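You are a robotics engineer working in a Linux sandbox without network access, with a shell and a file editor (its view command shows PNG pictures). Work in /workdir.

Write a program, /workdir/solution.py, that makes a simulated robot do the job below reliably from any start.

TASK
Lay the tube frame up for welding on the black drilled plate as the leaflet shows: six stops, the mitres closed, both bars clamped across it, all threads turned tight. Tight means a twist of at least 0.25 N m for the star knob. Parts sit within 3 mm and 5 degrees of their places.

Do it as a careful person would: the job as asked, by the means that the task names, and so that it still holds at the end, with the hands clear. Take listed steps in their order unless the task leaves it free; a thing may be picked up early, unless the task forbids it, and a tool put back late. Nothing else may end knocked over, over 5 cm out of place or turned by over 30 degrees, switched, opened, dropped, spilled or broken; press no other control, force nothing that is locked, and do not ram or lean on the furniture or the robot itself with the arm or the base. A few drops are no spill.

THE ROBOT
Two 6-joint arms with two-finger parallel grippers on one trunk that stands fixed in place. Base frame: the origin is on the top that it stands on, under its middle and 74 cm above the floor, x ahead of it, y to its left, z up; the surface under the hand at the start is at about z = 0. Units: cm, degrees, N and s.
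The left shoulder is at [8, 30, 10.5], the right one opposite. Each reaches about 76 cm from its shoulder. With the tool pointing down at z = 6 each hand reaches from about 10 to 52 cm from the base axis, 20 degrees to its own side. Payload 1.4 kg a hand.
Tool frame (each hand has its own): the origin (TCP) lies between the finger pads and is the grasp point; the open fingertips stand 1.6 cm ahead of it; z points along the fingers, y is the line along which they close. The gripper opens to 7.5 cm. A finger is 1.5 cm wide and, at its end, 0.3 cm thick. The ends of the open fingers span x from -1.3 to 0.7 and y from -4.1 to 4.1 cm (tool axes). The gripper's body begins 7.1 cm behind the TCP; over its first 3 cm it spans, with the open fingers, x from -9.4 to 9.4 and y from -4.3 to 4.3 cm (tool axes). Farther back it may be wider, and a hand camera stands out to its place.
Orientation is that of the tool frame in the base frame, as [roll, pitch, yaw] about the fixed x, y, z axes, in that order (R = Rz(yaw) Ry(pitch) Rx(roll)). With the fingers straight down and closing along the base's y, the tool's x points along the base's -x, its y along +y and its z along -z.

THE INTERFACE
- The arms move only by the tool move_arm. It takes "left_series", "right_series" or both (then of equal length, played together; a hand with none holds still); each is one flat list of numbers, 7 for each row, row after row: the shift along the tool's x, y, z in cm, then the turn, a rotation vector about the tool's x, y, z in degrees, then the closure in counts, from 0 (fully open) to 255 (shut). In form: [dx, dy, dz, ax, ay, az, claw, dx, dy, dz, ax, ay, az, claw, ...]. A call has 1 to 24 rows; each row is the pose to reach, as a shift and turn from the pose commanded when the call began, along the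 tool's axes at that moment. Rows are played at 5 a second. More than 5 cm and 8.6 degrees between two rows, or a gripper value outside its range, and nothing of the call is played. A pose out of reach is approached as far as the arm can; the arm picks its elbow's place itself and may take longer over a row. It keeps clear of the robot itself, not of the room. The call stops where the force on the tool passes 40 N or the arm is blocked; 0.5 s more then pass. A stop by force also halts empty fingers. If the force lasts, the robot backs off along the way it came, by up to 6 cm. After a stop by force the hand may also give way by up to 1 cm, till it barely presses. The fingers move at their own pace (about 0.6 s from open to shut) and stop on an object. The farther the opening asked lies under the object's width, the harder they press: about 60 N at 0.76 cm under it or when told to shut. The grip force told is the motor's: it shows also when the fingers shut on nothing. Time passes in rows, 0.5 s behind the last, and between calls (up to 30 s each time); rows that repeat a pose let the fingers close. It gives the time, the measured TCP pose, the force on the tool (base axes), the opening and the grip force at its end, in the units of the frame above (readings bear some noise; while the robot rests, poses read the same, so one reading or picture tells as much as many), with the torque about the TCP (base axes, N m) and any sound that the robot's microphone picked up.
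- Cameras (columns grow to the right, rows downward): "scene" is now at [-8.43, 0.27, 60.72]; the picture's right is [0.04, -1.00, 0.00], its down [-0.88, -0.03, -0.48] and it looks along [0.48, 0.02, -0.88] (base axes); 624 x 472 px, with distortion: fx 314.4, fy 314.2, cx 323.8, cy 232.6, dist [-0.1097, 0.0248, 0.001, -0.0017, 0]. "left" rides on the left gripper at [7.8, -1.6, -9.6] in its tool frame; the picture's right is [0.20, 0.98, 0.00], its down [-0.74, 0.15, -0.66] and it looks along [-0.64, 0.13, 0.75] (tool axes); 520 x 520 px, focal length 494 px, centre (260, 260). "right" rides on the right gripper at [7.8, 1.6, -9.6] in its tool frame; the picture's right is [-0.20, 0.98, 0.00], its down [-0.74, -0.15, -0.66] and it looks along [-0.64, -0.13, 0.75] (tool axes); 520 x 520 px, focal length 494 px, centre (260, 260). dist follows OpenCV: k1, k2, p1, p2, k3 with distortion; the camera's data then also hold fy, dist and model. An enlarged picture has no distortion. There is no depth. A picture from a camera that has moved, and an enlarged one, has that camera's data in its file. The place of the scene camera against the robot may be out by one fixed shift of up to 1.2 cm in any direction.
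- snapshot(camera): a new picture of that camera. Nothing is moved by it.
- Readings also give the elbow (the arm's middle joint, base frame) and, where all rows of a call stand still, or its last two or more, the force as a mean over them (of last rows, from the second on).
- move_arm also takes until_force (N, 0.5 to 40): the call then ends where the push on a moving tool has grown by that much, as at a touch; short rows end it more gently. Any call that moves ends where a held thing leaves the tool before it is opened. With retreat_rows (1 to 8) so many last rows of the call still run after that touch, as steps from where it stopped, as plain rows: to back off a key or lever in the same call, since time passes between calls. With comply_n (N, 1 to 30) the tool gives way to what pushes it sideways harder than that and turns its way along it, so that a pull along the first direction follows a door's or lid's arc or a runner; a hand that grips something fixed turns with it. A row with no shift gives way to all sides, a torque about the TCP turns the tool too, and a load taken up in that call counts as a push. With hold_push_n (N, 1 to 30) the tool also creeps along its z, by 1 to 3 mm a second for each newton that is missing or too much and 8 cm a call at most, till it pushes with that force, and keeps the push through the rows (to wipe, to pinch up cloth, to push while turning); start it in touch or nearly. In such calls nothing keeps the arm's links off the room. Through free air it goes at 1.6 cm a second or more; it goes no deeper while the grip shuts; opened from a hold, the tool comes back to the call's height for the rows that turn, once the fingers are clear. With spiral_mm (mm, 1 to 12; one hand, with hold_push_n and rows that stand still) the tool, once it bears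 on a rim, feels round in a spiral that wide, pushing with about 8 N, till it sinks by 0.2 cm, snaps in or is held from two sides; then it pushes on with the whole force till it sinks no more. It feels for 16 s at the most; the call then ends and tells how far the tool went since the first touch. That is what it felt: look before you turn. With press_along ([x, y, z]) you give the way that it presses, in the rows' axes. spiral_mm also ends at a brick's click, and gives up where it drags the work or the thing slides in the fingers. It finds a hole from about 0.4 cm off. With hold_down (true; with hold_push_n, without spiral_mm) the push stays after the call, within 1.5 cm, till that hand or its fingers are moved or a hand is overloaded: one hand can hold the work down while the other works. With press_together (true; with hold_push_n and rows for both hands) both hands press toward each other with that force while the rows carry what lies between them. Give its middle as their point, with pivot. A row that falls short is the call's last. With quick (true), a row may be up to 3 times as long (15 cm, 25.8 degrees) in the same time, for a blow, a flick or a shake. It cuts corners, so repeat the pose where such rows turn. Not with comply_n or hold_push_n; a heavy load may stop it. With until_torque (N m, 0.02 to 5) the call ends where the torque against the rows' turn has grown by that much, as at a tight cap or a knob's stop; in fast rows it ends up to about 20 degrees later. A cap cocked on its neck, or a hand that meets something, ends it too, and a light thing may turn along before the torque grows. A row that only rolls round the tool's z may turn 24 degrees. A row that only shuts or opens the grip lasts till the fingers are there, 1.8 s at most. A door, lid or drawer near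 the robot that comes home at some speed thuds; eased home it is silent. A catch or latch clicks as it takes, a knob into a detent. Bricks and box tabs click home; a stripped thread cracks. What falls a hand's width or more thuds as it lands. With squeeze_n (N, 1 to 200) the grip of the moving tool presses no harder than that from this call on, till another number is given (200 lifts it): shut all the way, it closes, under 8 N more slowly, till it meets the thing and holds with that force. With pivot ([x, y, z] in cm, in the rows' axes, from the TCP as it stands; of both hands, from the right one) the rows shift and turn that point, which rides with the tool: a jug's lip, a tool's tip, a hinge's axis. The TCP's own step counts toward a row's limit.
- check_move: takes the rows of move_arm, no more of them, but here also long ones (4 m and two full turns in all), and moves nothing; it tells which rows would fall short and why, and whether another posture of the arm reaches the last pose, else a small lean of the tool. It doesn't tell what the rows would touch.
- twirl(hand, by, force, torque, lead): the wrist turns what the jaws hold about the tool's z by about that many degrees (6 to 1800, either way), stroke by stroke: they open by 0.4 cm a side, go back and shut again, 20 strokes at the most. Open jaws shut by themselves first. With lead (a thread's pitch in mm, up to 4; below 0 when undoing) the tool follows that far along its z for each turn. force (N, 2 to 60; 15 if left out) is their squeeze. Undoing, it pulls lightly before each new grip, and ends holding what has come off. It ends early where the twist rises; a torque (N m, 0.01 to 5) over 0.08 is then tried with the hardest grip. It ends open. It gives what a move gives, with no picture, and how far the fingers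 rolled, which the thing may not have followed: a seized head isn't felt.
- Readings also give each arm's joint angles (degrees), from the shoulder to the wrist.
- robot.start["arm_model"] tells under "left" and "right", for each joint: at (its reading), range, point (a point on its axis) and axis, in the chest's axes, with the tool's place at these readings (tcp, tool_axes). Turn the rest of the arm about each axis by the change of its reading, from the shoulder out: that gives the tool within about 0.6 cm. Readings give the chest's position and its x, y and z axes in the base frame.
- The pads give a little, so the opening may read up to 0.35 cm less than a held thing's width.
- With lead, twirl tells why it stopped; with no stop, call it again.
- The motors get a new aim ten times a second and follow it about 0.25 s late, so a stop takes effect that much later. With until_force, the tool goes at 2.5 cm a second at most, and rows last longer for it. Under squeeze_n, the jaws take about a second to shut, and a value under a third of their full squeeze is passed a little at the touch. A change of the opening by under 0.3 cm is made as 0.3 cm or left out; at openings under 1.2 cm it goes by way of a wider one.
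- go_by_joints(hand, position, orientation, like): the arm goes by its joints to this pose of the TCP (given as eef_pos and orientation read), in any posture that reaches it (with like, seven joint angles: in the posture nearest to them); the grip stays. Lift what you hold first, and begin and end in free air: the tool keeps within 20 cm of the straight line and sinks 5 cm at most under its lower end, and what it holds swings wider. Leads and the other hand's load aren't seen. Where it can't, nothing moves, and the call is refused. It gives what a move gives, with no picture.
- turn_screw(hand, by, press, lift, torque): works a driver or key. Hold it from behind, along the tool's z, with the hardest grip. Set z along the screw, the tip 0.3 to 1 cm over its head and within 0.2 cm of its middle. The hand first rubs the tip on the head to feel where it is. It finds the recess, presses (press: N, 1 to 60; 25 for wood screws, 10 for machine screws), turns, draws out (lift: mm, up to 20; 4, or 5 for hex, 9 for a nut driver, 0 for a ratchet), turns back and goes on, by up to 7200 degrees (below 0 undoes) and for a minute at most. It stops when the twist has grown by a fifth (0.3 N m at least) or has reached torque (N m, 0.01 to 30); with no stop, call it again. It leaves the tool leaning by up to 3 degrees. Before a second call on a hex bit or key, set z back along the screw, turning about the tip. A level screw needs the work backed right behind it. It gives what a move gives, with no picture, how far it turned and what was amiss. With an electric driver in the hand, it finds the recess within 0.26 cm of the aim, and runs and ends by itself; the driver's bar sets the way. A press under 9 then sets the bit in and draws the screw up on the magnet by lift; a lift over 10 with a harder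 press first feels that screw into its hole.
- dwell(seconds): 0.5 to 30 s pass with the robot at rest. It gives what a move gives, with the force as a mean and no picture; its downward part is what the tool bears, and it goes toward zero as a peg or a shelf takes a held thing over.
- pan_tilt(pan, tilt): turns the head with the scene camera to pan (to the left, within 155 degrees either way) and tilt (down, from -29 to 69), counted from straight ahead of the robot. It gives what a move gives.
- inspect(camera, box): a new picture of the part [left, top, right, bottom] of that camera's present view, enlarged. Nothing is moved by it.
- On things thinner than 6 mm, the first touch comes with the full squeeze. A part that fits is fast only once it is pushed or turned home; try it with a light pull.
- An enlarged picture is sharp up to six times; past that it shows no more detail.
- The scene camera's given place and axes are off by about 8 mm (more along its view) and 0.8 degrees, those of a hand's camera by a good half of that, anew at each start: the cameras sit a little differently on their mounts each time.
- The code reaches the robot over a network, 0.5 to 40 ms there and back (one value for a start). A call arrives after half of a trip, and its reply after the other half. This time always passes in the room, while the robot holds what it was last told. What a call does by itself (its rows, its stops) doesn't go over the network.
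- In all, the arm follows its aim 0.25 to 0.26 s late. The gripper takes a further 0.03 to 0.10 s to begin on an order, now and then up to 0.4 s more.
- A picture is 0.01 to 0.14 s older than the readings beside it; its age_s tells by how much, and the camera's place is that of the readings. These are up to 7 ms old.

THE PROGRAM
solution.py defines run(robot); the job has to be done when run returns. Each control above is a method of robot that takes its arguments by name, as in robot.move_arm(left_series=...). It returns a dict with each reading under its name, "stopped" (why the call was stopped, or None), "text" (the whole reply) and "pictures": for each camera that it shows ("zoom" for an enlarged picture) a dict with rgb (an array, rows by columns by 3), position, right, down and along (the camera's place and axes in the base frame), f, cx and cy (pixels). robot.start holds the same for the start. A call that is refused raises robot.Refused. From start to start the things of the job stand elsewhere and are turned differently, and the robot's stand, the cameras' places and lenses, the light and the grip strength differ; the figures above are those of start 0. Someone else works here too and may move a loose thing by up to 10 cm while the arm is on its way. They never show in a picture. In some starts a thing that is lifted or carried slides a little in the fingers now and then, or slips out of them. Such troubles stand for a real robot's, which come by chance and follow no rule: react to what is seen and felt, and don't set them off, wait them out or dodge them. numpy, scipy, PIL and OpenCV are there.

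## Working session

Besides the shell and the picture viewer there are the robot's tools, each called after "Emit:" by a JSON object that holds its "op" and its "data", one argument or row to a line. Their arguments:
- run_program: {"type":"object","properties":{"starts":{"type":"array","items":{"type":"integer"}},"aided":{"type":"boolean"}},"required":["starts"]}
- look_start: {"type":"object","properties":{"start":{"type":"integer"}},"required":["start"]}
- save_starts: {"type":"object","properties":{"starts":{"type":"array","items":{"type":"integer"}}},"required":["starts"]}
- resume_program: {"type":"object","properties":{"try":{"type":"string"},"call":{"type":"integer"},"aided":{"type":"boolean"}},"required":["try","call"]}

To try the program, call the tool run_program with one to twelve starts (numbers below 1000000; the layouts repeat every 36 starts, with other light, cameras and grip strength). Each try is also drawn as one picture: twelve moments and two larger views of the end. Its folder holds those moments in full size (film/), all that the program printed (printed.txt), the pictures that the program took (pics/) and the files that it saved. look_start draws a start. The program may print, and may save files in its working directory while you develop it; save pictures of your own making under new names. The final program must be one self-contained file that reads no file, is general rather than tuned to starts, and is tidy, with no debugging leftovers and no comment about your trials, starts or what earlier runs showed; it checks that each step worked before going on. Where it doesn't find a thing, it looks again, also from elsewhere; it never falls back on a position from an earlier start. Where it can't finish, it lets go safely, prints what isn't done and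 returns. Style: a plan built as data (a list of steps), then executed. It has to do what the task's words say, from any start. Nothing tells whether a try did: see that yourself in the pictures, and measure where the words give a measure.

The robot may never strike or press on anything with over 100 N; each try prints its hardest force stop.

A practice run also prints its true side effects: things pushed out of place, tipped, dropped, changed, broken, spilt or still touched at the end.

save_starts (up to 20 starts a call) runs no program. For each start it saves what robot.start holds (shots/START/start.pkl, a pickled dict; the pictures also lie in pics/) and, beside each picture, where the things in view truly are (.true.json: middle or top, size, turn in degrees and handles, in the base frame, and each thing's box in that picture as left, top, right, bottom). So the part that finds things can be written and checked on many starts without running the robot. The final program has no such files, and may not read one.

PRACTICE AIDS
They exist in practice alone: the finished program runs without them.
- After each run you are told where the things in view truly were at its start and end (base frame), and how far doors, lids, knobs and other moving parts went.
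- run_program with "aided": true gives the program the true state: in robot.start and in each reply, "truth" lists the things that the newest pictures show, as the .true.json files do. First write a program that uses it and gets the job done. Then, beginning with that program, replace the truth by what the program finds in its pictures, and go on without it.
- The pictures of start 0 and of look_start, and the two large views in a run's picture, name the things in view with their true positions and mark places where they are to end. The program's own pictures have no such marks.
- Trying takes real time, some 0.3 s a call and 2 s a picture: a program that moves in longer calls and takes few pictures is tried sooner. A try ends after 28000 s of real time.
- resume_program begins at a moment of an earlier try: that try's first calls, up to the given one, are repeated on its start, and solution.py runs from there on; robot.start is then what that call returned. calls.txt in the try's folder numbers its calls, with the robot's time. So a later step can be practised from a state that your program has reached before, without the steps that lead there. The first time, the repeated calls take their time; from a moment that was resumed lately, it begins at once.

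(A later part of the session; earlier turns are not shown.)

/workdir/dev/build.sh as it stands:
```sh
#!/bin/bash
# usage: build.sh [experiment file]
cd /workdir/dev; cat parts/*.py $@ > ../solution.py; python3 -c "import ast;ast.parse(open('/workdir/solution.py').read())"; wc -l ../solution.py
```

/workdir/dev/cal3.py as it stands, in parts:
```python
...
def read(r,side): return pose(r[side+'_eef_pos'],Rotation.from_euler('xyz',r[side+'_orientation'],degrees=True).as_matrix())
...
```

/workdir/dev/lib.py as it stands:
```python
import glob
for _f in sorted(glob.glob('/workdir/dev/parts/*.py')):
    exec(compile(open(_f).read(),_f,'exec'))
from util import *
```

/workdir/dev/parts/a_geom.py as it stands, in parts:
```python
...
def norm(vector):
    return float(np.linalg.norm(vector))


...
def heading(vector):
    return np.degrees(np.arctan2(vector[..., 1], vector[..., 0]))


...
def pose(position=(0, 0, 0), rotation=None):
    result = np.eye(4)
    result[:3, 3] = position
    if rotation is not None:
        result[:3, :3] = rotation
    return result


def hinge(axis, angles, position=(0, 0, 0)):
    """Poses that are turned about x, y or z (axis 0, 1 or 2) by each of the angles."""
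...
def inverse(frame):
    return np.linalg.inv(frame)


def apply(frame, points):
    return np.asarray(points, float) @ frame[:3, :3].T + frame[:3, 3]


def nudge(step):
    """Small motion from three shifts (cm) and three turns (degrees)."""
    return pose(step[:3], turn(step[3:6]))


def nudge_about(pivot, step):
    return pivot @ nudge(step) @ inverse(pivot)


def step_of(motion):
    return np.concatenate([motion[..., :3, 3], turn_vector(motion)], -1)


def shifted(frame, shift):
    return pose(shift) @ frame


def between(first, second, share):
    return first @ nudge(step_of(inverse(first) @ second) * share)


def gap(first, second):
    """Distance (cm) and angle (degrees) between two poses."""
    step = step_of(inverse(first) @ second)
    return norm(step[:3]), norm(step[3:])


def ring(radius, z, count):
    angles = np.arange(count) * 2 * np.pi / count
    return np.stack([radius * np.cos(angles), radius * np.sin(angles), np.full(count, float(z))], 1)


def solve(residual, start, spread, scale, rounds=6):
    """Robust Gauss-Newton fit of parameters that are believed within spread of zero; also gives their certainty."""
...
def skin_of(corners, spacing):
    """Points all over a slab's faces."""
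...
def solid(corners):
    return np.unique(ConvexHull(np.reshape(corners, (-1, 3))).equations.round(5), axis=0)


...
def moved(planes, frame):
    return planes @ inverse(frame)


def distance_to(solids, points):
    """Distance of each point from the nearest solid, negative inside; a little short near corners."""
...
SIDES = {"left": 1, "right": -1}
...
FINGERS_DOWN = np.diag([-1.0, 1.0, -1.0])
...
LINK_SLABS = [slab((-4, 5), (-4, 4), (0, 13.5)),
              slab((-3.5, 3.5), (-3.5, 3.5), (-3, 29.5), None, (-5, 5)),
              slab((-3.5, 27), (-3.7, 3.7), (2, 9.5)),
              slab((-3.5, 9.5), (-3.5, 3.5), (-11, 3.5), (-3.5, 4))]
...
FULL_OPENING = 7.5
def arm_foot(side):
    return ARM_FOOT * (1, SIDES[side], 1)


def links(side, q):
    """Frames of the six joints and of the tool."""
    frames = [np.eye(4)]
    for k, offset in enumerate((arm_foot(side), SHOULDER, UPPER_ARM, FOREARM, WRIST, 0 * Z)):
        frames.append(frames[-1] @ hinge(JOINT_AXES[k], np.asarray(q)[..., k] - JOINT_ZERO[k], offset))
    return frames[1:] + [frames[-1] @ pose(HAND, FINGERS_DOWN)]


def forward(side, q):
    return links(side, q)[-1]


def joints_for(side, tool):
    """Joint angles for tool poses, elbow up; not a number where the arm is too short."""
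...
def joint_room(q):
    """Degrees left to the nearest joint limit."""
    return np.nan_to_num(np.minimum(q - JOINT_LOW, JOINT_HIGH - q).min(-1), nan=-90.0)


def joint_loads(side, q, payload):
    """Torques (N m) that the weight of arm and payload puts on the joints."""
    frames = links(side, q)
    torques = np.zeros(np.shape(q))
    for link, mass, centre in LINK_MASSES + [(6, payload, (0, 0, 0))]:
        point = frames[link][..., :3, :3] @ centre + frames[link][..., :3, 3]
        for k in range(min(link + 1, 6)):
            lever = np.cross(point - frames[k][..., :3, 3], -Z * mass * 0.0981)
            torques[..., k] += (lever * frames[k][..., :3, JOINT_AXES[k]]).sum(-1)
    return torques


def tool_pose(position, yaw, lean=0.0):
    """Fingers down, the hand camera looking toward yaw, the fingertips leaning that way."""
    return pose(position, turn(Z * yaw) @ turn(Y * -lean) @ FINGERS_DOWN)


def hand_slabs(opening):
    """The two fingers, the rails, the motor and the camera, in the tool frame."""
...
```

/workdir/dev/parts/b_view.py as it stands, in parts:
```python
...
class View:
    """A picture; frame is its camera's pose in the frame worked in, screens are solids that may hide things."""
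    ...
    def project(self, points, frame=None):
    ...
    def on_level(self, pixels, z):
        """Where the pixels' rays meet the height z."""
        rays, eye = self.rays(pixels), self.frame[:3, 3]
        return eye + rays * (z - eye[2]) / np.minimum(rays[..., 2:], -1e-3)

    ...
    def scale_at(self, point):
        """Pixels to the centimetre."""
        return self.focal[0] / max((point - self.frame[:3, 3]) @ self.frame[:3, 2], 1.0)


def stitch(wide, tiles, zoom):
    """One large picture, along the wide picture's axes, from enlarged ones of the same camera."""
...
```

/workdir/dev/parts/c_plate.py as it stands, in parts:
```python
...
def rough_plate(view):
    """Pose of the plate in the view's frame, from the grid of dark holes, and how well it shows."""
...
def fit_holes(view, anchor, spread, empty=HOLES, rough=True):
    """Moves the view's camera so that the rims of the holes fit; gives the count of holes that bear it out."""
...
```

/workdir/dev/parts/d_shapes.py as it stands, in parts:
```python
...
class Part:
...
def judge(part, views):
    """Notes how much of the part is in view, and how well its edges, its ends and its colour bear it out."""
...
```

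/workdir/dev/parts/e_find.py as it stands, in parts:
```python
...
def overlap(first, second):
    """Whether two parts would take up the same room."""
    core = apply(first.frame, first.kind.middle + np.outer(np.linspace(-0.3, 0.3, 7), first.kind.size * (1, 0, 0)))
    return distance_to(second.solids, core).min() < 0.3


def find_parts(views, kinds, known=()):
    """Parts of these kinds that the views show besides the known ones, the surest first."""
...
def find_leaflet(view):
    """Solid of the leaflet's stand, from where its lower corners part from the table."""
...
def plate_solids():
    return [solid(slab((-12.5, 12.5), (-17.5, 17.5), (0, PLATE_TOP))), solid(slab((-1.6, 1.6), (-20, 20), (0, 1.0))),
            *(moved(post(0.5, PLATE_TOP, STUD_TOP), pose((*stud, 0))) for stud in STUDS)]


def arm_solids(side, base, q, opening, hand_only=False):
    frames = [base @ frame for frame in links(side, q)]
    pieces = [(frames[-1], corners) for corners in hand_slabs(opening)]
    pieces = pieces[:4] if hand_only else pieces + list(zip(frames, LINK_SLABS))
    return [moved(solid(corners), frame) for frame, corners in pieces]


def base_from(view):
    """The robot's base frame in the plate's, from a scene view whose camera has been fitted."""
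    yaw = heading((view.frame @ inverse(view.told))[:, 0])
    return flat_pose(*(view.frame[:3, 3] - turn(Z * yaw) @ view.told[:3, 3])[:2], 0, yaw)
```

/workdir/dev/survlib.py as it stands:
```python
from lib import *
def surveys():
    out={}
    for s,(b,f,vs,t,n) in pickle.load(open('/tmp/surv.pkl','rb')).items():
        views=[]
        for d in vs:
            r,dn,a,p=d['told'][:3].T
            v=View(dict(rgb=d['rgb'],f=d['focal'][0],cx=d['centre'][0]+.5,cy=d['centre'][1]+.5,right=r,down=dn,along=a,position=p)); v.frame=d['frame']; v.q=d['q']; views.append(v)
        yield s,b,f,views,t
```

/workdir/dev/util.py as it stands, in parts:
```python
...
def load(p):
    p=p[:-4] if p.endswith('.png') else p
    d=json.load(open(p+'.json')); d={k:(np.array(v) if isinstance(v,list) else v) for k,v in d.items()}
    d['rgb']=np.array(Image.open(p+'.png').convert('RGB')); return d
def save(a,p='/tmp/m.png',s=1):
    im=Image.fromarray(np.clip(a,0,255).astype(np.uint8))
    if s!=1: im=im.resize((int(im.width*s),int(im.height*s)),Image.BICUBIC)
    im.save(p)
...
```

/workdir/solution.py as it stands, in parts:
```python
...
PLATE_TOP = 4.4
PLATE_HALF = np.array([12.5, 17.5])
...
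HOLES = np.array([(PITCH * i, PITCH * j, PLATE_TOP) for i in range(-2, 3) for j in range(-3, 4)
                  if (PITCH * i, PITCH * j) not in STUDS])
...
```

View /tmp/m.png

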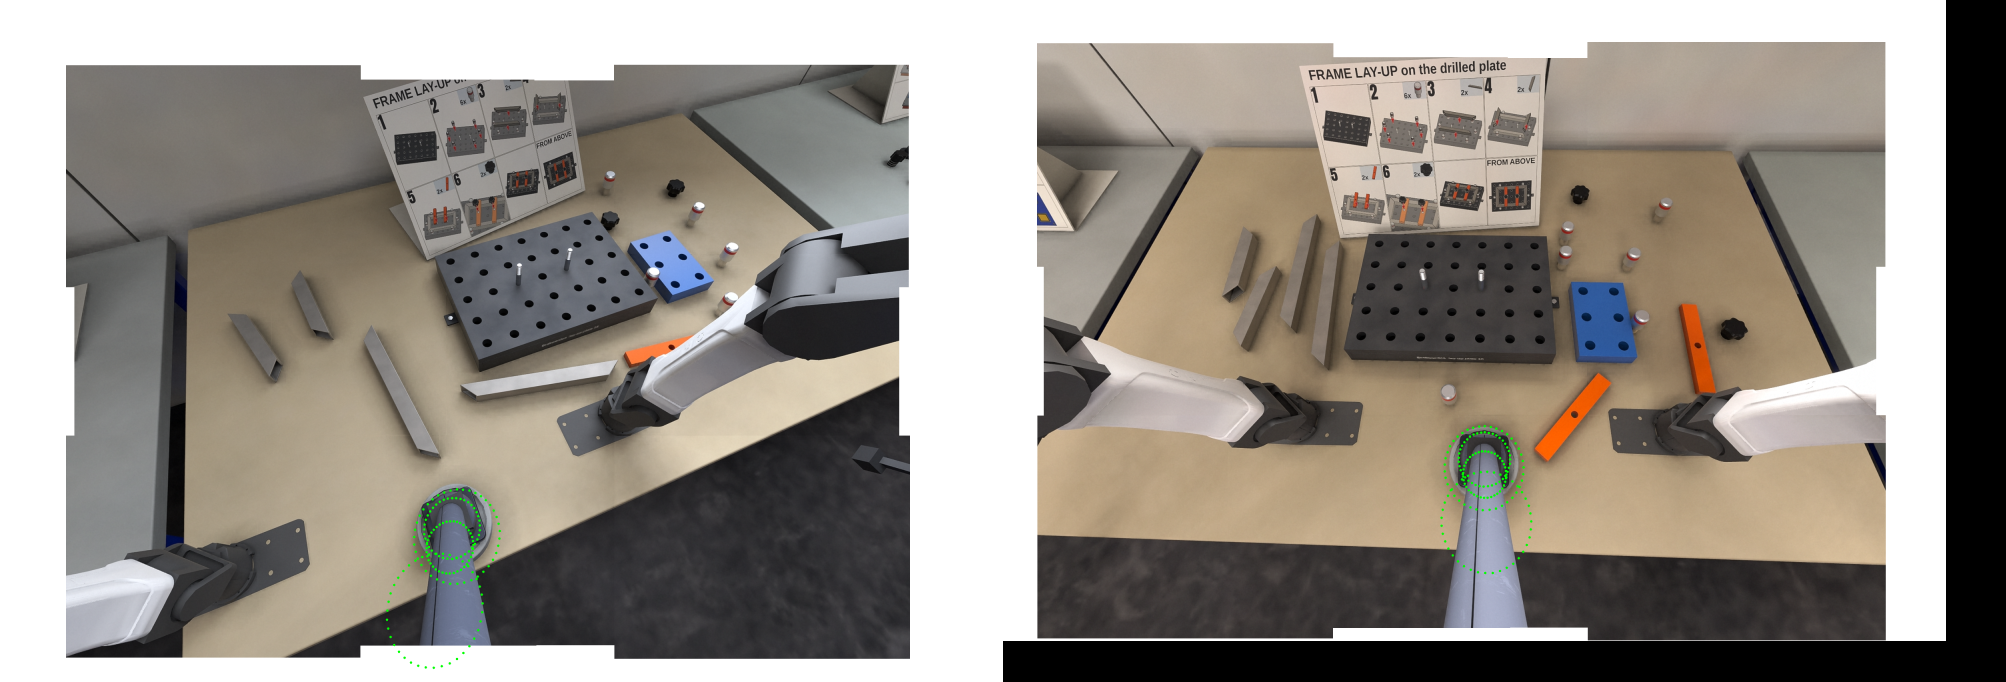

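```bash
cd /workdir/dev; cat > parts/f_arm.py <<'E'


# ---------------------------------------------------------------- an arm
# The readings come from the motors. Where the tool truly is follows from them by a model with these errors: the
# foot's pose (6), the joints' zeros (6), the camera's seat (6), the give of four joints under load, the pan's play.

ERROR_SPREAD = np.array([1.2, 1.2, 1, 0.7, 0.7, 1, 0.01, 0.7, 0.9, 2, 2, 2,
                         0.3, 0.3, 0.6, 0.35, 0.35, 0.35, 0.03, 0.06, 0.1, 0.15, 0.05])
GIVE = np.array([0, 0.06, 0.18, 0.3, 0.5, 0])
PLAY = np.array([0.14, 0.03, 0.02, 0.02, 0.03, 0.02])
FRICTION = np.array([0.25, 0.55, 0.5, 0.3, 0.25, 0.25])
SAG = np.array([0.0, 0.6, 0.6, 0.6, 0.6, 0.0])
STIFF_PLAY = 0.04
CAMERA_AXES = np.array([(0.2025, 0.979, 0), (-0.738, 0.153, -0.657), (-0.6435, 0.133, 0.754)]).T
LINK_SKINS = [skin_of(corners, 2.5) for corners in LINK_SLABS]


class Setback(Exception):
    """A step has not worked out this time."""


def camera_seat(side):
    mirror = np.array([1, SIDES[side], 1])
    axes = CAMERA_AXES * mirror[:, None] * (SIDES[side], 1, 1)
    return pose((7.8, -1.6, -9.6) * mirror, Rotation.from_matrix(axes).as_matrix())


@lru_cache(None)
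def hand_skin(opening, spacing):
    slabs = hand_slabs(opening)
    return np.vstack([skin_of(corners, spacing if k < 2 else 2.0) for k, corners in enumerate(slabs)])


def carried(frames, points):
    """The points as each of the frames carries them."""
    return points @ np.swapaxes(frames[..., :3, :3], -1, -2) + frames[..., None, :3, 3]


class Arm:
    """Moves one arm by poses in the plate's frame; held is the part in its fingers, placed in the tool frame."""

    def __init__(self, robot, side, base):
        self.robot, self.side, self.base = robot, side, base
        self.errors, self.certainty = np.zeros(len(ERROR_SPREAD)), np.diag(ERROR_SPREAD ** -2.0)
        self.sightings = []
        self.slack = np.array([-FRICTION, FRICTION])
        self.way = np.zeros(6)
        self.held, self.claw, self.aim = None, 0, None
        self.note(robot.start)

    def note(self, reply):
        self.reply = reply
        rotation = Rotation.from_euler("xyz", reply[self.side + "_orientation"], degrees=True).as_matrix()
        self.reading = pose(reply[self.side + "_eef_pos"], rotation)
        self.q = joints_for(self.side, self.reading)
        self.opening = reply[self.side + "_opening"]
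        return reply

    @property
    def payload(self):
        return self.held.kind.mass if self.held else 0.0

    def foot(self, errors):
        return self.base @ nudge_about(pose(arm_foot(self.side)), errors)

    def bend(self, q, way, payload, errors):
        """What the joints truly stand beyond their readings."""
        give = GIVE + np.pad(errors[18:22], 1)
        return errors[6:12] + give * joint_loads(self.side, q, payload) + (PLAY + np.pad(errors[22:], (0, 5))) * way

    def true_links(self, q):
        return [self.foot(self.errors) @ frame
                for frame in links(self.side, q + self.bend(q, self.way, self.payload, self.errors))]

    def camera_at(self, q, way, payload, errors):
        tool = self.foot(errors) @ forward(self.side, q + self.bend(q, way, payload, errors))
        return tool @ camera_seat(self.side) @ nudge(errors[12:18])

    @property
    def tool(self):
        return self.true_links(self.q)[-1]

    def joints_at(self, tools):
        """The readings at which the tool stands in these poses, leaving the joints' play aside."""
        true = joints_for(self.side, inverse(self.foot(self.errors)) @ tools)
        return true - self.bend(true - self.errors[6:12], 0, self.payload, self.errors)

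    def solids(self):
        frames = self.true_links(self.q)
        pieces = [(frames[-1], corners) for corners in hand_slabs(self.opening)] + list(zip(frames, LINK_SLABS))
        return [moved(solid(corners), frame) for frame, corners in pieces]

    def look(self, screens):
        view = View(self.robot.snapshot(camera=self.side)["pictures"][self.side])
        view.frame = self.camera_at(self.q, self.way, self.payload, self.errors)
        view.screens = screens + self.solids()[:4]
        return view

    def learn(self, view, anchor):
        """Fits the errors anew, with one more view whose camera has been found from the plate's holes."""
        doubt = inverse(view.certainty)[:6, :6] + np.diag(np.repeat([0.03, 0.07], 3) ** 2)
        self.sightings.append((self.q, self.way, self.payload, pose(anchor), view.frame, np.linalg.cholesky(inverse(doubt)).T))
        q, way, payload, pivot, frame, weight = (np.array(column) for column in zip(*self.sightings))
        back, ahead = inverse(pivot), inverse(frame) @ pivot

        def residual(errors):
            return np.einsum("nij,nj->ni", weight, step_of(back @ self.camera_at(q, way, payload[:, None], errors) @ ahead)).ravel()

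        for scale in (30, 5, 1) if len(q) < 12 else (1,):
            self.errors, self.certainty = solve(residual, self.errors, ERROR_SPREAD * scale ** 0.5, scale, 4)
        self.misfits = np.linalg.norm(residual(self.errors).reshape(-1, 6), axis=1)

    # ------------------------------------------------------------ moving

    def rejoin(self):
        """Makes the commanded pose known, which a call that ended by itself leaves open."""
        angles = Rotation.from_matrix(self.reading[:3, :3]).as_euler("xyz", degrees=True)
        aim = self.reading
        self.note(self.robot.go_by_joints(hand=self.side, position=aim[:3, 3].tolist(), orientation=angles.tolist()))
        self.aim = aim

    def send(self, steps, **options):
        """Plays rows that are counted from the commanded pose."""
        rows = np.column_stack([np.reshape(steps, (-1, 6)), np.full(len(steps), self.claw)])
        before = self.q
        reply = self.note(self.robot.move_arm(**{self.side + "_series": rows.ravel().tolist()}, **options))
        if reply["stopped"] or options.keys() - {"squeeze_n"}:
            self.aim = None
            self.way = np.where(np.abs(self.q - before) > 0.1, np.sign(self.q - before), self.way)
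        elif self.aim is not None:
            self.aim = self.aim @ nudge(rows[-1])
        return reply

    def play(self, orders):
        if self.aim is None:
            self.rejoin()
        for first in range(0, len(orders), 24):
            stopped = self.send(step_of(inverse(self.aim) @ forward(self.side, np.array(orders[first:first + 24]))))["stopped"]
            if stopped:
                raise Setback(f"the {self.side} arm was stopped: {stopped}")

    def lead(self, path):
        """Orders that bring the joints along a path of readings, each led by its friction and its sag."""
        orders, last = [], self.q.copy()
        for q in path:
            moving = np.abs(q - last) > STIFF_PLAY
            self.way, last = np.where(moving, np.sign(q - last), self.way), np.where(moving, q, last)
            orders.append(self.resting(q) + np.where(self.way > 0, *self.slack[::-1]) * np.abs(self.way)
                          * np.where(np.abs(path[-1] - self.q) + np.abs(q - self.q) > STIFF_PLAY, 1, 0.4))
        return orders

    def resting(self, q):
        return q - SAG * (joint_loads(self.side, q, self.payload) - joint_loads(self.side, q, 0.0))

    def swing(self, goal):
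        """Goes straight by the joints."""
        fine = forward(self.side, np.linspace(self.q, goal, 41))
        steps = step_of(inverse(fine[:-1]) @ fine[1:])
        count = math.ceil(40 * max(np.linalg.norm(steps[:, :3], axis=1).max() / 3.2, np.linalg.norm(steps[:, 3:], axis=1).max() / 6.5))
        self.play(self.lead(np.linspace(self.q, goal, max(count, 1) + 1)[1:]))

    def slide(self, goal, stride=1.0):
        """Takes the tool straight to a pose."""
        start = self.tool
        distance, angle = gap(start, goal)
        count = max(1, math.ceil(distance / stride), math.ceil(angle / 5))
        path = self.joints_at(np.array([between(start, goal, (k + 1) / count) for k in range(count)]))
        if joint_room(path).min() < -1:
            raise Setback(f"a pose is out of the {self.side} arm's reach")
        way, last, taken = self.way, self.q + PLAY * self.way, []
        for q in path:
            moving = np.abs(q - last) > STIFF_PLAY
            way, last = np.where(moving, np.sign(q - last), way), np.where(moving, q, last)
            taken.append(q - PLAY * way)
        self.play(self.lead([*taken, taken[-1]]))
        return taken[-1]

    def settle(self, goal, stride=1.0, within=0.04):
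        """Takes the tool to a pose in free air, learning how far the joints stay behind."""
        for _ in range(4):
            before = self.q
            wanted = self.slide(goal, stride)
            driven = np.abs(wanted - before) > STIFF_PLAY
            self.slack[(self.way > 0).astype(int), np.arange(6)] += driven * np.clip(0.8 * (wanted - self.q), -0.2, 0.2)
            self.slack = np.clip(self.slack, [-FRICTION - 0.6, FRICTION - 0.6], [-FRICTION + 0.6, FRICTION + 0.6])
            distance, angle = gap(self.tool, goal)
            if distance < within and angle < 6 * within:
                break

    def set_fingers(self, opening, rows=4, **options):
        self.claw = round(255 * (1 - opening / FULL_OPENING))
        self.send(np.zeros((rows, 6)), **options)

    # ------------------------------------------------------------ finding a way

    def clearances(self, path, solids):
        """For each posture, its distance from each of the solids and from the arm's own foot and upper arm."""
        frames = self.true_links(path)
        skin = hand_skin(round(self.opening, 1), 1.2)
        if self.held:
            skin = np.vstack([skin, apply(self.held.frame, self.held.kind.skin)])
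        hand = carried(frames[-1], skin)
        points = np.concatenate([hand] + [carried(frames[k], LINK_SKINS[k]) for k in (1, 2, 3)], 1)
        own = [distance_to([solid(LINK_SLABS[k])], (hand - frames[k][:, None, :3, 3]) @ frames[k][:, :3, :3]) for k in (0, 1)]
        return np.stack([distance_to([planes], points).min(1) for planes in solids] + [far.min(1) for far in own], 1)

    def find_way(self, goal, solids, margin):
        """Postures that lead to the goal; near either end the margin narrows to the room there is."""
        ends = np.array([self.q, goal])
        room, tools = self.clearances(ends, solids), forward(self.side, ends)

        def free(path):
            steps = step_of(inverse(tools)[:, None] @ forward(self.side, path))
            away = np.linalg.norm(steps[..., :3], axis=2) + 0.1 * np.linalg.norm(steps[..., 3:], axis=2)
            needed = np.minimum(margin, (room[:, None] - 0.3 + 0.12 * away[..., None]).min(0))
            return (self.clearances(path, solids) > needed).all(1)

        def passable(first, second):
            count = 3 + int(np.abs((second - first) * JOINT_WEIGHTS).sum() / 3)
            path = np.linspace(first, second, count)[1:-1]
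            return free(path[::4]).all() and free(path).all()

        if passable(*ends):
            return [goal]
        dice = np.random.default_rng(0)
        for count in (60, 400):
            nodes = np.vstack([ends + (0, -rise, -rise * fold, 0, 0, 0) for rise in (8, 18, 32) for fold in (-0.7, 0, 0.7)]
                              + [(pan, *posture, 0, roll) for pan in ends[:, 0] for roll in ends[:, 5] for posture in TUCKS]
                              + [ends[0] + dice.random((count, 6)) * (goal - self.q) + dice.normal(0, 1, (count, 6)) * SCATTER])
            nodes = nodes[joint_room(nodes) > 0]
            nodes = np.vstack([ends, nodes[free(nodes)]])
            lengths = np.linalg.norm((nodes[:, None] - nodes) * JOINT_WEIGHTS, axis=2) + 6
            lengths[0, 1] = lengths[1, 0] = np.inf
            checked = set()
            for _ in range(2 * count):
                total, before = dijkstra(lengths, indices=1, return_predecessors=True)
                if np.isinf(total[0]):
                    break
                route = [0]
                while route[-1] != 1:
                    route.append(before[route[-1]])
                for a, b in zip(route, route[1:]):
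                    if (a, b) not in checked and not passable(nodes[a], nodes[b]):
                        lengths[a, b] = lengths[b, a] = np.inf
                        break
                    checked.add((a, b))
                else:
                    return nodes[route[1:]]
        raise Setback(f"no free way for the {self.side} arm")


JOINT_WEIGHTS = np.array([1, 1, 0.8, 0.5, 0.5, 0.3])
SCATTER = np.array([15, 22, 22, 22, 15, 25])
TUCKS = [(-20, 105, 60), (-40, 110, 70), (-10, 75, 70), (10, 55, 70), (-30, 70, 80), (-45, 130, 80)]
E
python3 - <<'E'
p='/workdir/dev/parts/a_geom.py'; s=open(p).read()
s=s.replace("lever = np.cross(point - frames[k][..., :3, 3], -Z * mass * 0.0981)","lever = np.cross(point - frames[k][..., :3, 3], -Z * 0.0981) * mass")
open(p,'w').write(s)
p='/workdir/dev/parts/e_find.py'; s=open(p).read()
a=s.index("def arm_solids"); b=s.index("def base_from")
s=s[:a]+'''def mast_solids(base):
    return [moved(solid([ring(5.5, 0, 12), ring(4.2, 9, 12)]), base),
            moved(solid([ring(2.8, 8, 12), ring(2.8, 55, 12) - 14 * X]), base)]


'''+s[b:]
open(p,'w').write(s)
E
cat > parts/g_room.py <<'E'


# ---------------------------------------------------------------- the bench

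PARKED = np.array([146.0, 40.0, 30.0, 60.0, 0.0, 0.0])
TABLE = np.array([[0, 0, 1.0, 0]])
CLUTTER = np.array([[0, 0, 1.0, -5.5]])
WALL = np.array([[-1.0, 0, 0, 42]])
WIDE_DOUBT = np.array([2.0, 2.0, 1.5, 3.0, 3.0, 3.0])
FINE_DOUBT = np.array([0.3, 0.3, 0.3, 0.5, 0.5, 0.5])


class Head:
    """The scene camera; fix takes its told poses into the plate's frame."""

    def __init__(self, robot):
        self.robot = robot
        self.wide = View(robot.start["pictures"]["scene"])
        self.fix = inverse(rough_plate(self.wide)[0])

    def enlarged(self, box):
        view = View(self.robot.inspect(camera="scene", box=[int(edge) for edge in box])["pictures"]["zoom"])
        view.frame = self.fix @ view.told
        return view

    def zoom(self, point, reach):
        """An enlarged picture of what lies within reach of a point."""
        self.wide.frame = self.fix @ self.wide.told
        size = np.array([self.wide.width, self.wide.height])
        half = size / 2 * np.clip(2.2 * reach * self.wide.scale_at(point) / self.wide.height, 1 / 6, 1)
        middle = np.clip(self.wide.project(point), half, size - half)
        return self.enlarged([*middle - half, *middle + half])

    def panorama(self):
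        width, height = self.wide.width, self.wide.height
        tiles = [self.enlarged([left, top, left + width // 3, top + height // 3])
                 for top in np.linspace(0.06, 0.66, 3) * height for left in np.linspace(0, width * 2 // 3, 4)]
        view = stitch(self.wide, tiles, 3)
        view.frame = self.fix @ view.told
        return view

    def register(self, view, doubt):
        if fit_holes(view, PLATE_TOP * Z, doubt) < 8:
            return False
        self.fix = view.frame @ inverse(view.told)
        return True


class Bench:
    """What is known of the work place, all in the plate's frame."""

    def __init__(self, robot):
        self.robot = robot
        self.head = Head(robot)
        self.loose, self.placed = [], {}
        view = self.head.panorama()
        if not self.head.register(view, WIDE_DOUBT):
            raise Setback("the drilled plate is not to be seen")
        self.base = base_from(view)
        self.arms = {side: Arm(robot, side, self.base) for side in SIDES}
        self.fixtures = plate_solids() + mast_solids(self.base) + [find_leaflet(view)]
        self.take_stock(view)

    def parts(self):
        return self.loose + list(self.placed.values())

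    def solids(self, without=()):
        return self.fixtures + [planes for part in self.parts() if part not in without for planes in part.solids]

    def arm_solids(self, without=None):
        return [planes for arm in self.arms.values() if arm is not without for planes in arm.solids()]

    def empty_holes(self):
        return HOLES[distance_to([planes for part in self.parts() for planes in part.solids], HOLES + 0.3 * Z) > 0.7]

    def take_stock(self, view):
        """Brings the list of loose parts up to date with a wide view."""
        placed = list(self.placed.values())
        view.screens = self.fixtures + self.arm_solids()
        hidden = [part for part in self.loose if judge(Part(part.kind, part.frame), [view]).seen < 0.5]
        wanted = {kind: count - sum(part.kind is kind for part in placed) for kind, count in (KIT | {BLOCK: 1}).items()}
        found = find_parts([view], [kind for kind in wanted if wanted[kind] > 0], placed)
        self.loose = []
        for part in sorted(found + hidden, key=lambda part: -part.merit):
            if (wanted[part.kind] > 0 and distance_to(view.screens, part.middle) > 0
                    and not any(overlap(part, other) or overlap(other, part) for other in self.loose)):
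                wanted[part.kind] -= 1
                self.loose.append(part)
        return not any(count > 0 for count in wanted.values())

    def travel(self, arm, goal, without=()):
        """Takes an arm to a posture, round all that is known and well over what may lie unseen."""
        solids = self.solids(without) + self.arm_solids(arm) + [TABLE, CLUTTER, WALL]
        for posture in arm.find_way(goal, solids, 2.0 if len(arm.sightings) > 3 else 4.5):
            arm.swing(posture)

    def park(self, arm):
        goal = PARKED * (SIDES[arm.side], 1, 1, 1, 1, 1)
        if np.abs(arm.q - goal).max() > 4:
            self.travel(arm, goal)

    def use(self, arm):
        for other in self.arms.values():
            if other is not arm:
                self.park(other)

    def sight_plate(self, arm, doubt=FINE_DOUBT, without=()):
        """A picture from the hand whose camera is found from the holes; it also tells of the arm's errors."""
        view = arm.look(self.solids(without))
        anchor = view.on_level(np.array([view.width * 0.5, view.height * 0.6]), PLATE_TOP)
        anchor[:2] = np.clip(anchor[:2], -PLATE_HALF, PLATE_HALF)
        expected = view.frame
        view.holes = fit_holes(view, anchor, doubt, self.empty_holes(), doubt is WIDE_DOUBT)
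        if view.holes >= (4 if doubt is WIDE_DOUBT else 2):
            arm.learn(view, anchor)
        else:
            view.frame = expected
        return view

    def calibrate(self, arm):
        """Looks at the plate from the postures that tell most about the arm's errors."""
        self.use(arm)
        dice = np.random.default_rng(1)
        shares = dice.uniform(-1, 1, (6000, 6))
        aims = np.column_stack([shares[:, :2] * (7, 12), np.full(len(shares), PLATE_TOP)])
        tools = hinge(2, heading(aims - apply(self.base, arm_foot(arm.side))) + 105 * shares[:, 2]) \
            @ hinge(1, -12 - 30 * shares[:, 3]) @ hinge(0, 25 * shares[:, 4]) @ pose(rotation=FINGERS_DOWN)
        sight = tools[:, :3, :3] @ (-0.5, 0, 0.87)
        tools[:, :3, 3] = aims - sight * (27 + 7 * shares[:, 5:]) - tools[:, :3, :3] @ (7.8, 0, -9.6)
        postures = arm.joints_at(tools)
        postures = postures[(joint_room(postures) > 3) & (sight[:, 2] < -0.45)][:400]
        postures = postures[arm.clearances(postures, self.solids() + [CLUTTER]).min(1) > 4.5]
        cameras = arm.camera_at(postures, 0, 0.0, arm.errors)
        slopes = np.stack([step_of(inverse(cameras) @ arm.camera_at(postures, 0, 0.0, arm.errors + 1e-3 * axis))
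                           for axis in np.eye(len(arm.errors))], 2) / 1e-3 / np.repeat([0.04, 0.1], 3)[:, None]
        gains, unused = np.swapaxes(slopes, 1, 2) @ slopes, np.ones(len(postures), bool)
        for _ in range(min(16, len(postures))):
            choice = np.where(unused, np.linalg.slogdet(arm.certainty + gains)[1], -np.inf).argmax()
            unused[choice] = False
            self.travel(arm, postures[choice])
            self.sight_plate(arm, WIDE_DOUBT)
            if len(arm.sightings) >= 9 and np.sort(arm.misfits)[7] < 5:
                return
        raise Setback(f"the {arm.side} hand's camera does not find the plate")
E
cat > exp5.py <<'E'

import pickle,time
def run(robot):
    np.set_printoptions(precision=2,suppress=True,linewidth=170)
    t0=time.time()
    b=Bench(robot); print([(p.kind.name[:6],round(p.merit,2)) for p in b.loose],time.time()-t0)
    for a in b.arms.values(): b.park(a)
    print(b.take_stock(b.head.panorama()),[(p.kind.name[:6],round(p.merit,2)) for p in b.loose],time.time()-t0)
    a=b.arms['right']; b.calibrate(a); print(a.errors,a.misfits,time.time()-t0)
    T=tool_pose((-5,-8,15),20); b.travel(a,a.joints_at(T)); a.settle(T)
    q0=a.q.copy(); ref=None
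    for d in ((1,.25),(1,.1),(1,0),(1,-.1),(1,-.2),(-1,-.25),(-1,0),(-1,.15),(1,.25)):
        a.play([q0+np.array([d[0]+d[1],0,0,0,0,0])]*2)
        v=a.look(b.solids()); a.way[0]=0; v.frame=e=a.camera_at(a.q,a.way,0,a.errors); n=fit_holes(v,np.array([0,-6,4.4]),FINE_DOUBT,HOLES,False)
        print(d,(a.q-q0)[0].round(2),n,(v.frame-e)[:3,3],a.reply['right_force'])
    g=np.random.default_rng(0); 
    for k in range(10):
        G=shifted(T,g.uniform(-.4,.4,3)); t=a.reply['t']; a.settle(G)
        v=a.look(b.solids()); e=v.frame; n=fit_holes(v,np.array([0,-6,4.4]),FINE_DOUBT,HOLES,False)
        print(np.array(gap(a.tool,G)),round(a.reply['t']-t,1),(v.frame-e)[:3,3],a.slack.ravel() if k%5==4 else '')
    b.park(a)
    robot.pan_tilt(pan=150,tilt=20); robot.snapshot(camera='scene'); robot.pan_tilt(pan=-150,tilt=20); robot.snapshot(camera='scene')
    print(time.time()-t0)
E
cat > mock.py <<'E'
from lib import *
import lib
class Fake:
    """kinematic stand-in without pictures"""
    class Refused(Exception): pass
    def __init__(s,start):
        s.start=start; s.r={k:v for k,v in start.items()}; s.T={side:pose(start[side+'_eef_pos'],Rotation.from_euler('xyz',start[side+'_orientation'],degrees=True).as_matrix()) for side in SIDES}; s.rows=0
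    def out(s,side):
        s.r=dict(s.r); s.r[side+'_eef_pos']=s.T[side][:3,3].tolist(); s.r[side+'_orientation']=Rotation.from_matrix(s.T[side][:3,:3]).as_euler('xyz',degrees=True).tolist(); s.r['stopped']=None; return s.r
    def go_by_joints(s,hand,position,orientation): return s.out(hand)
    def move_arm(s,left_series=None,right_series=None,**kw):
        side='left' if left_series else 'right'; rows=np.reshape(left_series or right_series,(-1,7)); assert len(rows)<=24; s.rows+=len(rows)
        P=[np.eye(4)]+[nudge(r) for r in rows]
        for a,b in zip(P,P[1:]):
            d,an=gap(a,b); assert d<5 and an<8.6,(d,an)
        s.T[side]=s.T[side]@P[-1]; s.r[side+'_opening']=7.5*(1-rows[-1,6]/255); return s.out(side)
E
cat > /tmp/t5.py <<'E'
import sys,time; sys.path.insert(0,'/workdir/dev')
from survlib import *
from mock import Fake
import lib
for s,base,fix,views,truth in surveys():
    if s not in (0,13): continue
    st=pickle.load(open(f'/workdir/shots/{s}/start.pkl','rb')); rb=Fake(st)
    lib.Head.panorama=lambda self:views[1]
    t0=time.time(); b=Bench(rb); print([(p.kind.name[:6],round(p.merit,2)) for p in b.loose],time.time()-t0)
    for a in b.arms.values(): b.park(a); print(a.q,rb.rows,time.time()-t0)
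    def sp(arm,doubt):
        v=type('V',(),{})(); v.frame=arm.camera_at(arm.q,arm.way,0,np.zeros(23)); v.certainty=np.eye(7)*1e4; arm.learn(v,np.array([0,0,4.4])); print(arm.q.round(0),rb.rows,round(time.time()-t0,1))
    b.sight_plate=sp
    b.calibrate(b.arms['left']); a=b.arms['left']; a.settle(shifted(a.tool,(0,0,1)))
E
python3 /tmp/t5.py
```

```text
[('long t', np.float64(0.88)), ('short ', np.float64(0.85)), ('stop p', np.float64(0.83)), ('star k', np.float64(0.82)), ('short ', np.float64(0.81)), ('stop p', np.float64(0.77)), ('long t', np.float64(0.7)), ('stop p', np.float64(0.69)), ('blue b', np.float64(0.62)), ('star k', np.float64(0.44))] 11.745378017425537Traceback (most recent call last):
  File "/tmp/t5.py", line 10, in <module>
    for a in b.arms.values(): b.park(a); print(a.q,rb.rows,time.time()-t0)
                              ~~~~~~^^^
  File "/workdir/dev/parts/g_room.py", line 100, in park
    self.travel(arm, goal)
    ~~~~~~~~~~~^^^^^^^^^^^
  File "/workdir/dev/parts/g_room.py", line 94, in travel
    for posture in arm.find_way(goal, solids, 2.0 if len(arm.sightings) > 3 else 4.5):
                   ~~~~~~~~~~~~^^^^^^^^^^^^^^^^^^^^^^^^^^^^^^^^^^^^^^^^^^^^^^^^^^^^^^
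  File "/workdir/dev/parts/f_arm.py", line 223, in find_way
    if passable(*ends):
       ~~~~~~~~^^^^^^^
  File "/workdir/dev/parts/f_arm.py", line 221, in passable
    return free(path[::4]).all() and free(path).all()
           ~~~~^^^^^^^^^^^
  File "/workdir/dev/parts/f_arm.py", line 213, in free
    steps = step_of(inverse(tools)[:, None] @ forward(self.side, path))
  File "/workdir/dev/parts/a_geom.py", line 92, in step_of
    return np.concatenate([motion[..., :3, 3], turn_vector(motion)], -1)
                                               ~~~~~~~~~~~^^^^^^^^
  File "/workdir/dev/parts/a_geom.py", line 42, in turn_vector
    return np.degrees(Rotation.from_matrix(matrix[..., :3, :3]).as_rotvec())
                      ~~~~~~~~~~~~~~~~~~~~^^^^^^^^^^^^^^^^^^^^^
  File "scipy/spatial/transform/_rotation.pyx", line 1128, in scipy.spatial.transform._rotation.Rotation.from_matrix
ValueError: Expected `matrix` to have shape (3, 3) or (N, 3, 3), got (2, 18, 3, 3)
```

```bash
cd /workdir/dev; python3 - <<'E'
p='/workdir/dev/parts/a_geom.py'; s=open(p).read()
s=s.replace("return np.degrees(Rotation.from_matrix(matrix[..., :3, :3]).as_rotvec())","vectors = Rotation.from_matrix(matrix[..., :3, :3].reshape(-1, 3, 3)).as_rotvec()\n    return np.degrees(vectors).reshape(matrix.shape[:-2] + (3,))")
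open(p,'w').write(s)
E
sed -i 's/round(p.merit,2)/int(100*p.merit)/g' /tmp/t5.py exp5.py; sed -i 's/views\[1\]/views[0]/' /tmp/t5.py; python3 - <<'E'
s=open('/tmp/t5.py').read()
s=s.replace("lambda self:views[0]","lambda self:views[1]")
open('/tmp/t5.py','w').write(s)
E
python3 /tmp/t5.py
```

```text
[('long t', 87), ('short ', 84), ('stop p', 83), ('star k', 81), ('short ', 81), ('stop p', 77), ('long t', 70), ('stop p', 69), ('blue b', 62), ('star k', 44)] 11.633701801300049Traceback (most recent call last):
  File "/tmp/t5.py", line 10, in <module>
    for a in b.arms.values(): b.park(a); print(a.q,rb.rows,time.time()-t0)
                              ~~~~~~^^^
  File "/workdir/dev/parts/g_room.py", line 100, in park
    self.travel(arm, goal)
    ~~~~~~~~~~~^^^^^^^^^^^
  File "/workdir/dev/parts/g_room.py", line 94, in travel
    for posture in arm.find_way(goal, solids, 2.0 if len(arm.sightings) > 3 else 4.5):
                   ~~~~~~~~~~~~^^^^^^^^^^^^^^^^^^^^^^^^^^^^^^^^^^^^^^^^^^^^^^^^^^^^^^
  File "/workdir/dev/parts/f_arm.py", line 249, in find_way
    raise Setback(f"no free way for the {self.side} arm")
lib.Setback: no free way for the left arm
```

```bash
cd /workdir/dev; python3 - <<'E'
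p='/workdir/dev/parts/f_arm.py'; s=open(p).read()
s=s.replace("LINK_SKINS = [skin_of(corners, 2.5) for corners in LINK_SLABS]","LINK_SKINS = [skin_of(corners, 2.5) for corners in LINK_SLABS]\nLINK_SKINS[1] = LINK_SKINS[1][LINK_SKINS[1][:, 2] > 12]")
open(p,'w').write(s)
E
python3 /tmp/t5.py
```

```text
[('long t', 87), ('short ', 84), ('stop p', 83), ('star k', 81), ('short ', 81), ('stop p', 77), ('long t', 70), ('stop p', 69), ('blue b', 62), ('star k', 44)] 10.921964168548584
[146.25  40.55  29.5   59.7    0.25   0.25] 45 11.197654485702515
[-146.25   40.55   29.5    59.7     0.25   -0.25] 69 11.278425693511963
[-58.  53.  28.  70.   6. -10.] 131 11.9
[-78.  30.  56.  71.  20.  83.] 143 12.1
[-44.  22.  76.  54. -27. -78.] 165 12.2
[-51.  38.  57.  59.  -7. 100.] 195 12.4
[-61.  35.  38.  81.   9. -93.] 227 12.6
[-40.  16.  79.  60. -27. -14.] 243 12.7
[-79.  40.  41.  85.  25.  29.] 251 12.8
[-71.  15.  84.  44.   3.  33.] 257 12.9
[-36.  40.  42.  79. -27. -26.] 265 13.1
[('long t', 93), ('stop p', 83), ('blue b', 80), ('stop p', 79), ('stop p', 78), ('stop p', 77), ('stop p', 76), ('star k', 73), ('stop p', 72), ('long t', 61), ('star k', 44)] 11.39197039604187
[146.25  40.55  29.5   59.7    0.25  -0.25] 47 11.753962993621826
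[-146.25   40.55   29.5    59.7    -0.25   -0.25] 92 11.916112899780273
[-59.  28.  63.  81.   9.  86.] 152 14.0
[  -3.  -31.  112.   84.  -18. -109.] 177 14.3
[ -5.  13.  91.  83. -24.  23.] 199 14.5
[-71.  20.  80.  78.  10. -75.] 230 15.1
[-81. -34. 124.  63.  26.  73.] 254 15.3
[-34. -35. 109.  81.   9. -91.] 274 15.5
[  5.  -0. 101.  84. -34. -89.] 285 15.7
[-66. -33. 109.  81.   9. 108.] 307 15.9
[-55. -30. 125.  47.  -2.  33.] 318 16.0
```

```bash
cd /workdir/dev; ./build.sh exp5.py
```

```text
1304 ../solution.py
```

Emit:
{"op": "run_program", "data": {
  "starts": [0],
  "aided": true
}}

```text
start 0: the program ran to its end; ended at 184 s after 136 calls; force stops 0; side effects: none; picture: runs/012_start0/film.png
truly, at the start (base frame, cm): stop pin middle [38.0, -14.8, 2.7], turned -18.0 degrees; stop pin middle [37.7, -27.5, 2.7], turned 29.0 degrees; stop pin middle [10.0, 5.7, 2.7], turned 88.0 degrees; stop pin middle [50.9, -36.3, 2.7], turned 85.0 degrees; stop pin middle [44.1, -15.7, 2.7], turned 89.0 degrees; stop pin middle [24.1, -26.5, 2.7], turned 148.0 degrees; long mitred tube middle [28.3, 29.7, 1.3], turned 6.0 degrees; long mitred tube middle [35.4, 36.6, 1.3], turned 4.0 degrees; short mitred tube middle [26.8, 42.9, 1.3], turned -4.0 degrees; short mitred tube middle [36.9, 48.9, 1.3], turned -175.0 degrees; orange clamp bar middle [8.0, -14.3, 0.7], turned -132.0 degrees; orange clamp bar middle [20.6, -36.7, 0.7], turned -94.0 degrees; star knob middle [56.4, -20.0, 1.5], turned 64.0 degrees; frame leaflet middle [55.9, 11.0, 13.3], turned -84.0 degrees
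truly, at the end (base frame, cm): long mitred tube middle [28.3, 29.7, 1.3], turned 6.0 degrees; long mitred tube middle [35.4, 36.6, 1.3], turned 4.0 degrees
[('long t', 85), ('blue b', 80), ('stop p', 79), ('stop p', 78), ('stop p', 78), ('stop p', 77), ('stop p', 76), ('star k', 74), ('stop p', 69), ('long t', 60)] 27.213959217071533
False [('long t', 91), ('short ', 87), ('blue b', 81), ('stop p', 81), ('stop p', 80), ('long t', 78), ('short ', 77), ('stop p', 76), ('stop p', 76), ('stop p', 73), ('clamp ', 73), ('star k', 72), ('star k', 71), ('stop p', 70)] 98.14037489891052
[ 0.88 -0.78  0.14 -0.52 -0.54  0.07  0.   -0.13 -0.39  1.22  2.2  -4.82  0.34  0.21  0.26  0.07  0.01  0.08 -0.01 -0.    0.02  0.07 -0.03] [ 7.51  2.72  2.75 15.23  2.06  2.03  3.19  2.34  1.6   4.67] 200.21772408485413
(1, 0.25) 1.11 14 [0.12 0.04 0.07] [0.2, -0.2, -0.9]
(1, 0.1) 1.07 14 [0.1  0.06 0.07] [-0.7, -0.2, 0.7]
(1, 0) 1.08 14 [0.1  0.05 0.07] [-0.4, -0.3, -0.6]
(1, -0.1) 0.98 14 [0.06 0.04 0.06] [-1.3, -0.9, -1.9]
(1, -0.2) 0.94 14 [0.07 0.07 0.07] [0.0, 1.4, 0.4]
(-1, -0.25) -0.96 12 [0.03 0.1  0.07] [-1.2, -1.9, -0.4]
(-1, 0) -0.89 12 [0.07 0.08 0.07] [-1.0, -1.3, -0.8]
(-1, 0.15) -0.8 12 [0.11 0.07 0.07] [-0.9, -1.4, -0.2]
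(1, 0.25) 1.14 14 [0.15 0.04 0.05] [-1.0, -1.2, -0.2]
[0.06 0.31] 3.9 [0.02 0.12 0.03] 
[0.24 0.26] 3.8 [ 0.21 -0.04  0.12] 
[0.07 0.24] 3.7 [0.12 0.09 0.04] 
[0.08 0.2 ] 3.8 [0.03 0.09 0.1 ] 
[0.1  0.25] 3.7 [0.11 0.05 0.08] [-0.2  -0.79 -0.4   0.   -0.13 -0.01  0.01  0.8   0.18  0.22  0.21  0.47]
[0.11 0.33] 3.7 [0.18 0.04 0.13] 
[0.15 0.23] 3.8 [-0.01  0.14  0.04] 
[0.09 0.43] 3.7 [0.01 0.1  0.05] 
[0.16 0.38] 3.7 [-0.04  0.11  0.06] 
[0.11 0.33] 3.7 [0.19 0.06 0.07] [-0.17 -0.5  -0.47  0.01 -0.13 -0.03  0.11  0.7  -0.1   0.15  0.1   0.4 ]
316.6513159275055
```

```bash
cd /workdir/dev; python3 - <<'E'
p='/workdir/dev/parts/f_arm.py'; s=open(p).read()
s=s.replace("+ (PLAY + np.pad(errors[22:], (0, 5))) * way","- (PLAY + np.pad(errors[22:], (0, 5))) * way")
open(p,'w').write(s)
E
cat > exp6.py <<'E'

import pickle,time,os
def run(robot):
    np.set_printoptions(precision=2,suppress=True,linewidth=170)
    t0=time.time(); print(os.getcwd(),os.path.exists('/workdir/dev/lib.py'))
    Bench.take_stock=lambda s,v:None
    b=Bench(robot)
    a=b.arms['right']; b.calibrate(a); print(a.errors,a.misfits,time.time()-t0)
    log=[]; g=np.random.default_rng(0)
    for T in (tool_pose((-5,-8,15),20),):
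        b.travel(a,a.joints_at(T)); q0=a.q.copy(); d=np.zeros(6); v0=np.ones(6)
        for k in range(110):
            v0=np.where(g.random(6)<0.2,-v0,v0); v0=np.where(np.abs(d)>1.3,-np.sign(d),v0)
            d=d+v0*g.uniform(0.05,0.4,6)*(k%11!=10)
            a.play([q0+d]*(1 if k%3 else 3))
            a.way[:]=0; v=a.look(b.solids()); e=v.frame; n=fit_holes(v,np.array([0,-6,4.4]),FINE_DOUBT,HOLES,False)
            log.append(dict(order=q0+d,q=a.q,true=a.joints_at(v.frame@inverse(e)@a.tool),n=n,r=a.reply['right_joint angles'],f=a.reply['right_force'],m=a.reply['right_moment']))
    pickle.dump(log,open('id.pkl','wb'))
    print(time.time()-t0)
E
./build.sh exp6.py
```

```text
1300 ../solution.py
```

Emit:
{"op": "run_program", "data": {
  "starts": [0],
  "aided": true
}}

```text
start 0: the program ran to its end; ended at 165 s after 259 calls; force stops 0; side effects: none; picture: runs/013_start0/film.png
truly, at the start (base frame, cm): stop pin middle [38.0, -14.8, 2.7], turned -18.0 degrees; stop pin middle [37.7, -27.5, 2.7], turned 29.0 degrees; stop pin middle [10.0, 5.7, 2.7], turned 88.0 degrees; stop pin middle [50.9, -36.3, 2.7], turned 85.0 degrees; stop pin middle [44.1, -15.7, 2.7], turned 89.0 degrees; stop pin middle [24.1, -26.5, 2.7], turned 148.0 degrees; long mitred tube middle [28.3, 29.7, 1.3], turned 6.0 degrees; long mitred tube middle [35.4, 36.6, 1.3], turned 4.0 degrees; short mitred tube middle [26.8, 42.9, 1.3], turned -4.0 degrees; short mitred tube middle [36.9, 48.9, 1.3], turned -175.0 degrees; orange clamp bar middle [8.0, -14.3, 0.7], turned -132.0 degrees; orange clamp bar middle [20.6, -36.7, 0.7], turned -94.0 degrees; star knob middle [56.4, -20.0, 1.5], turned 64.0 degrees; frame leaflet middle [55.9, 11.0, 13.3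], turned -84.0 degrees
truly, at the end (base frame, cm): stop pin middle [38.0, -14.8, 2.7], turned -18.0 degrees; stop pin middle [37.7, -27.5, 2.7], turned 29.0 degrees; stop pin middle [10.0, 5.7, 2.7], turned 88.0 degrees; stop pin middle [50.9, -36.3, 2.7], turned 85.0 degrees; stop pin middle [44.1, -15.7, 2.7], turned 89.0 degrees; stop pin middle [24.1, -26.5, 2.7], turned 148.0 degrees; long mitred tube middle [28.3, 29.7, 1.3], turned 6.0 degrees; long mitred tube middle [35.4, 36.6, 1.3], turned 4.0 degrees; short mitred tube middle [26.8, 42.9, 1.3], turned -4.0 degrees; short mitred tube middle [36.9, 48.9, 1.3], turned -175.0 degrees; orange clamp bar middle [8.0, -14.3, 0.7], turned -132.0 degrees; star knob middle [56.4, -20.0, 1.5], turned 64.0 degrees; frame leaflet middle [55.9, 11.0, 13.3], turned -84.0 degrees
/workdir/runs/013_start0 True
[ 0.86 -0.68 -0.33 -0.45 -0.56 -0.11 -0.    0.25 -0.92  1.63  2.28 -4.59  0.34  0.49  0.01  0.11 -0.01  0.06 -0.02 -0.02  0.06  0.05 -0.03] [ 3.21 15.25  3.05  3.89  3.21  0.58  4.6   2.39  4.63] 107.31187701225281
350.27517008781433
```

```bash
cd /workdir/dev; python3 -c "import matplotlib" 2>&1; cat >> util.py <<'E'
def plot(series,w=520,h=260,title='',lines=True):
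    im=np.full((h,w,3),255,np.uint8); xs=np.concatenate([np.asarray(s[0],float) for s in series]); ys=np.concatenate([np.asarray(s[1],float) for s in series])
    x0,x1,y0,y1=xs.min(),xs.max()+1e-9,ys.min(),ys.max()+1e-9
    f=lambda x,y:(int(10+(x-x0)/(x1-x0)*(w-20)),int(h-10-(y-y0)/(y1-y0)*(h-30)))
    cv2.line(im,f(x0,0),f(x1,0),(200,200,200)); cv2.line(im,f(0,y0),f(0,y1),(200,200,200))
    for (x,y),c in zip(series,[(200,0,0),(0,0,220),(0,150,0),(0,0,0)]):
        P=[f(a,b) for a,b in zip(x,y)]
        for p in P: cv2.circle(im,p,2,c,-1)
        if lines:
            for p,q in zip(P,P[1:]): cv2.line(im,p,q,c,1,cv2.LINE_AA)
    cv2.putText(im,f'{title} x {x0:.2f}..{x1:.2f} y {y0:.2f}..{y1:.2f}',(5,14),0,0.45,(0,0,0),1); return im
E
cat > /tmp/t6.py <<'E'
import sys; sys.path.insert(0,'/workdir/dev')
from lib import *
L=pickle.load(open('/workdir/runs/013_start0/id.pkl','rb'))
o,q,t=(np.array([e[k] for e in L]) for k in ('order','q','true')); m=o.mean(0); o=o-m;q=q-m;t=t-m
ims=[]
for j in range(6):
    ims+=[plot([(o[:,j],(q-o)[:,j])],400,220,f'j{j} q-o vs o'),plot([((o-q)[:,j],(t-q)[:,j])],400,220,'true-q vs o-q',False),plot([(np.arange(50),o[:50,j]),(np.arange(50),q[:50,j]),(np.arange(50),t[:50,j])],700,220)]
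save(np.vstack([np.hstack(ims[3*j:3*j+3]) for j in range(6)]))
E
python3 /tmp/t6.py
```

```text
Traceback (most recent call last):
  File "<string>", line 1, in <module>
    import matplotlib
ModuleNotFoundError: No module named 'matplotlib'
```

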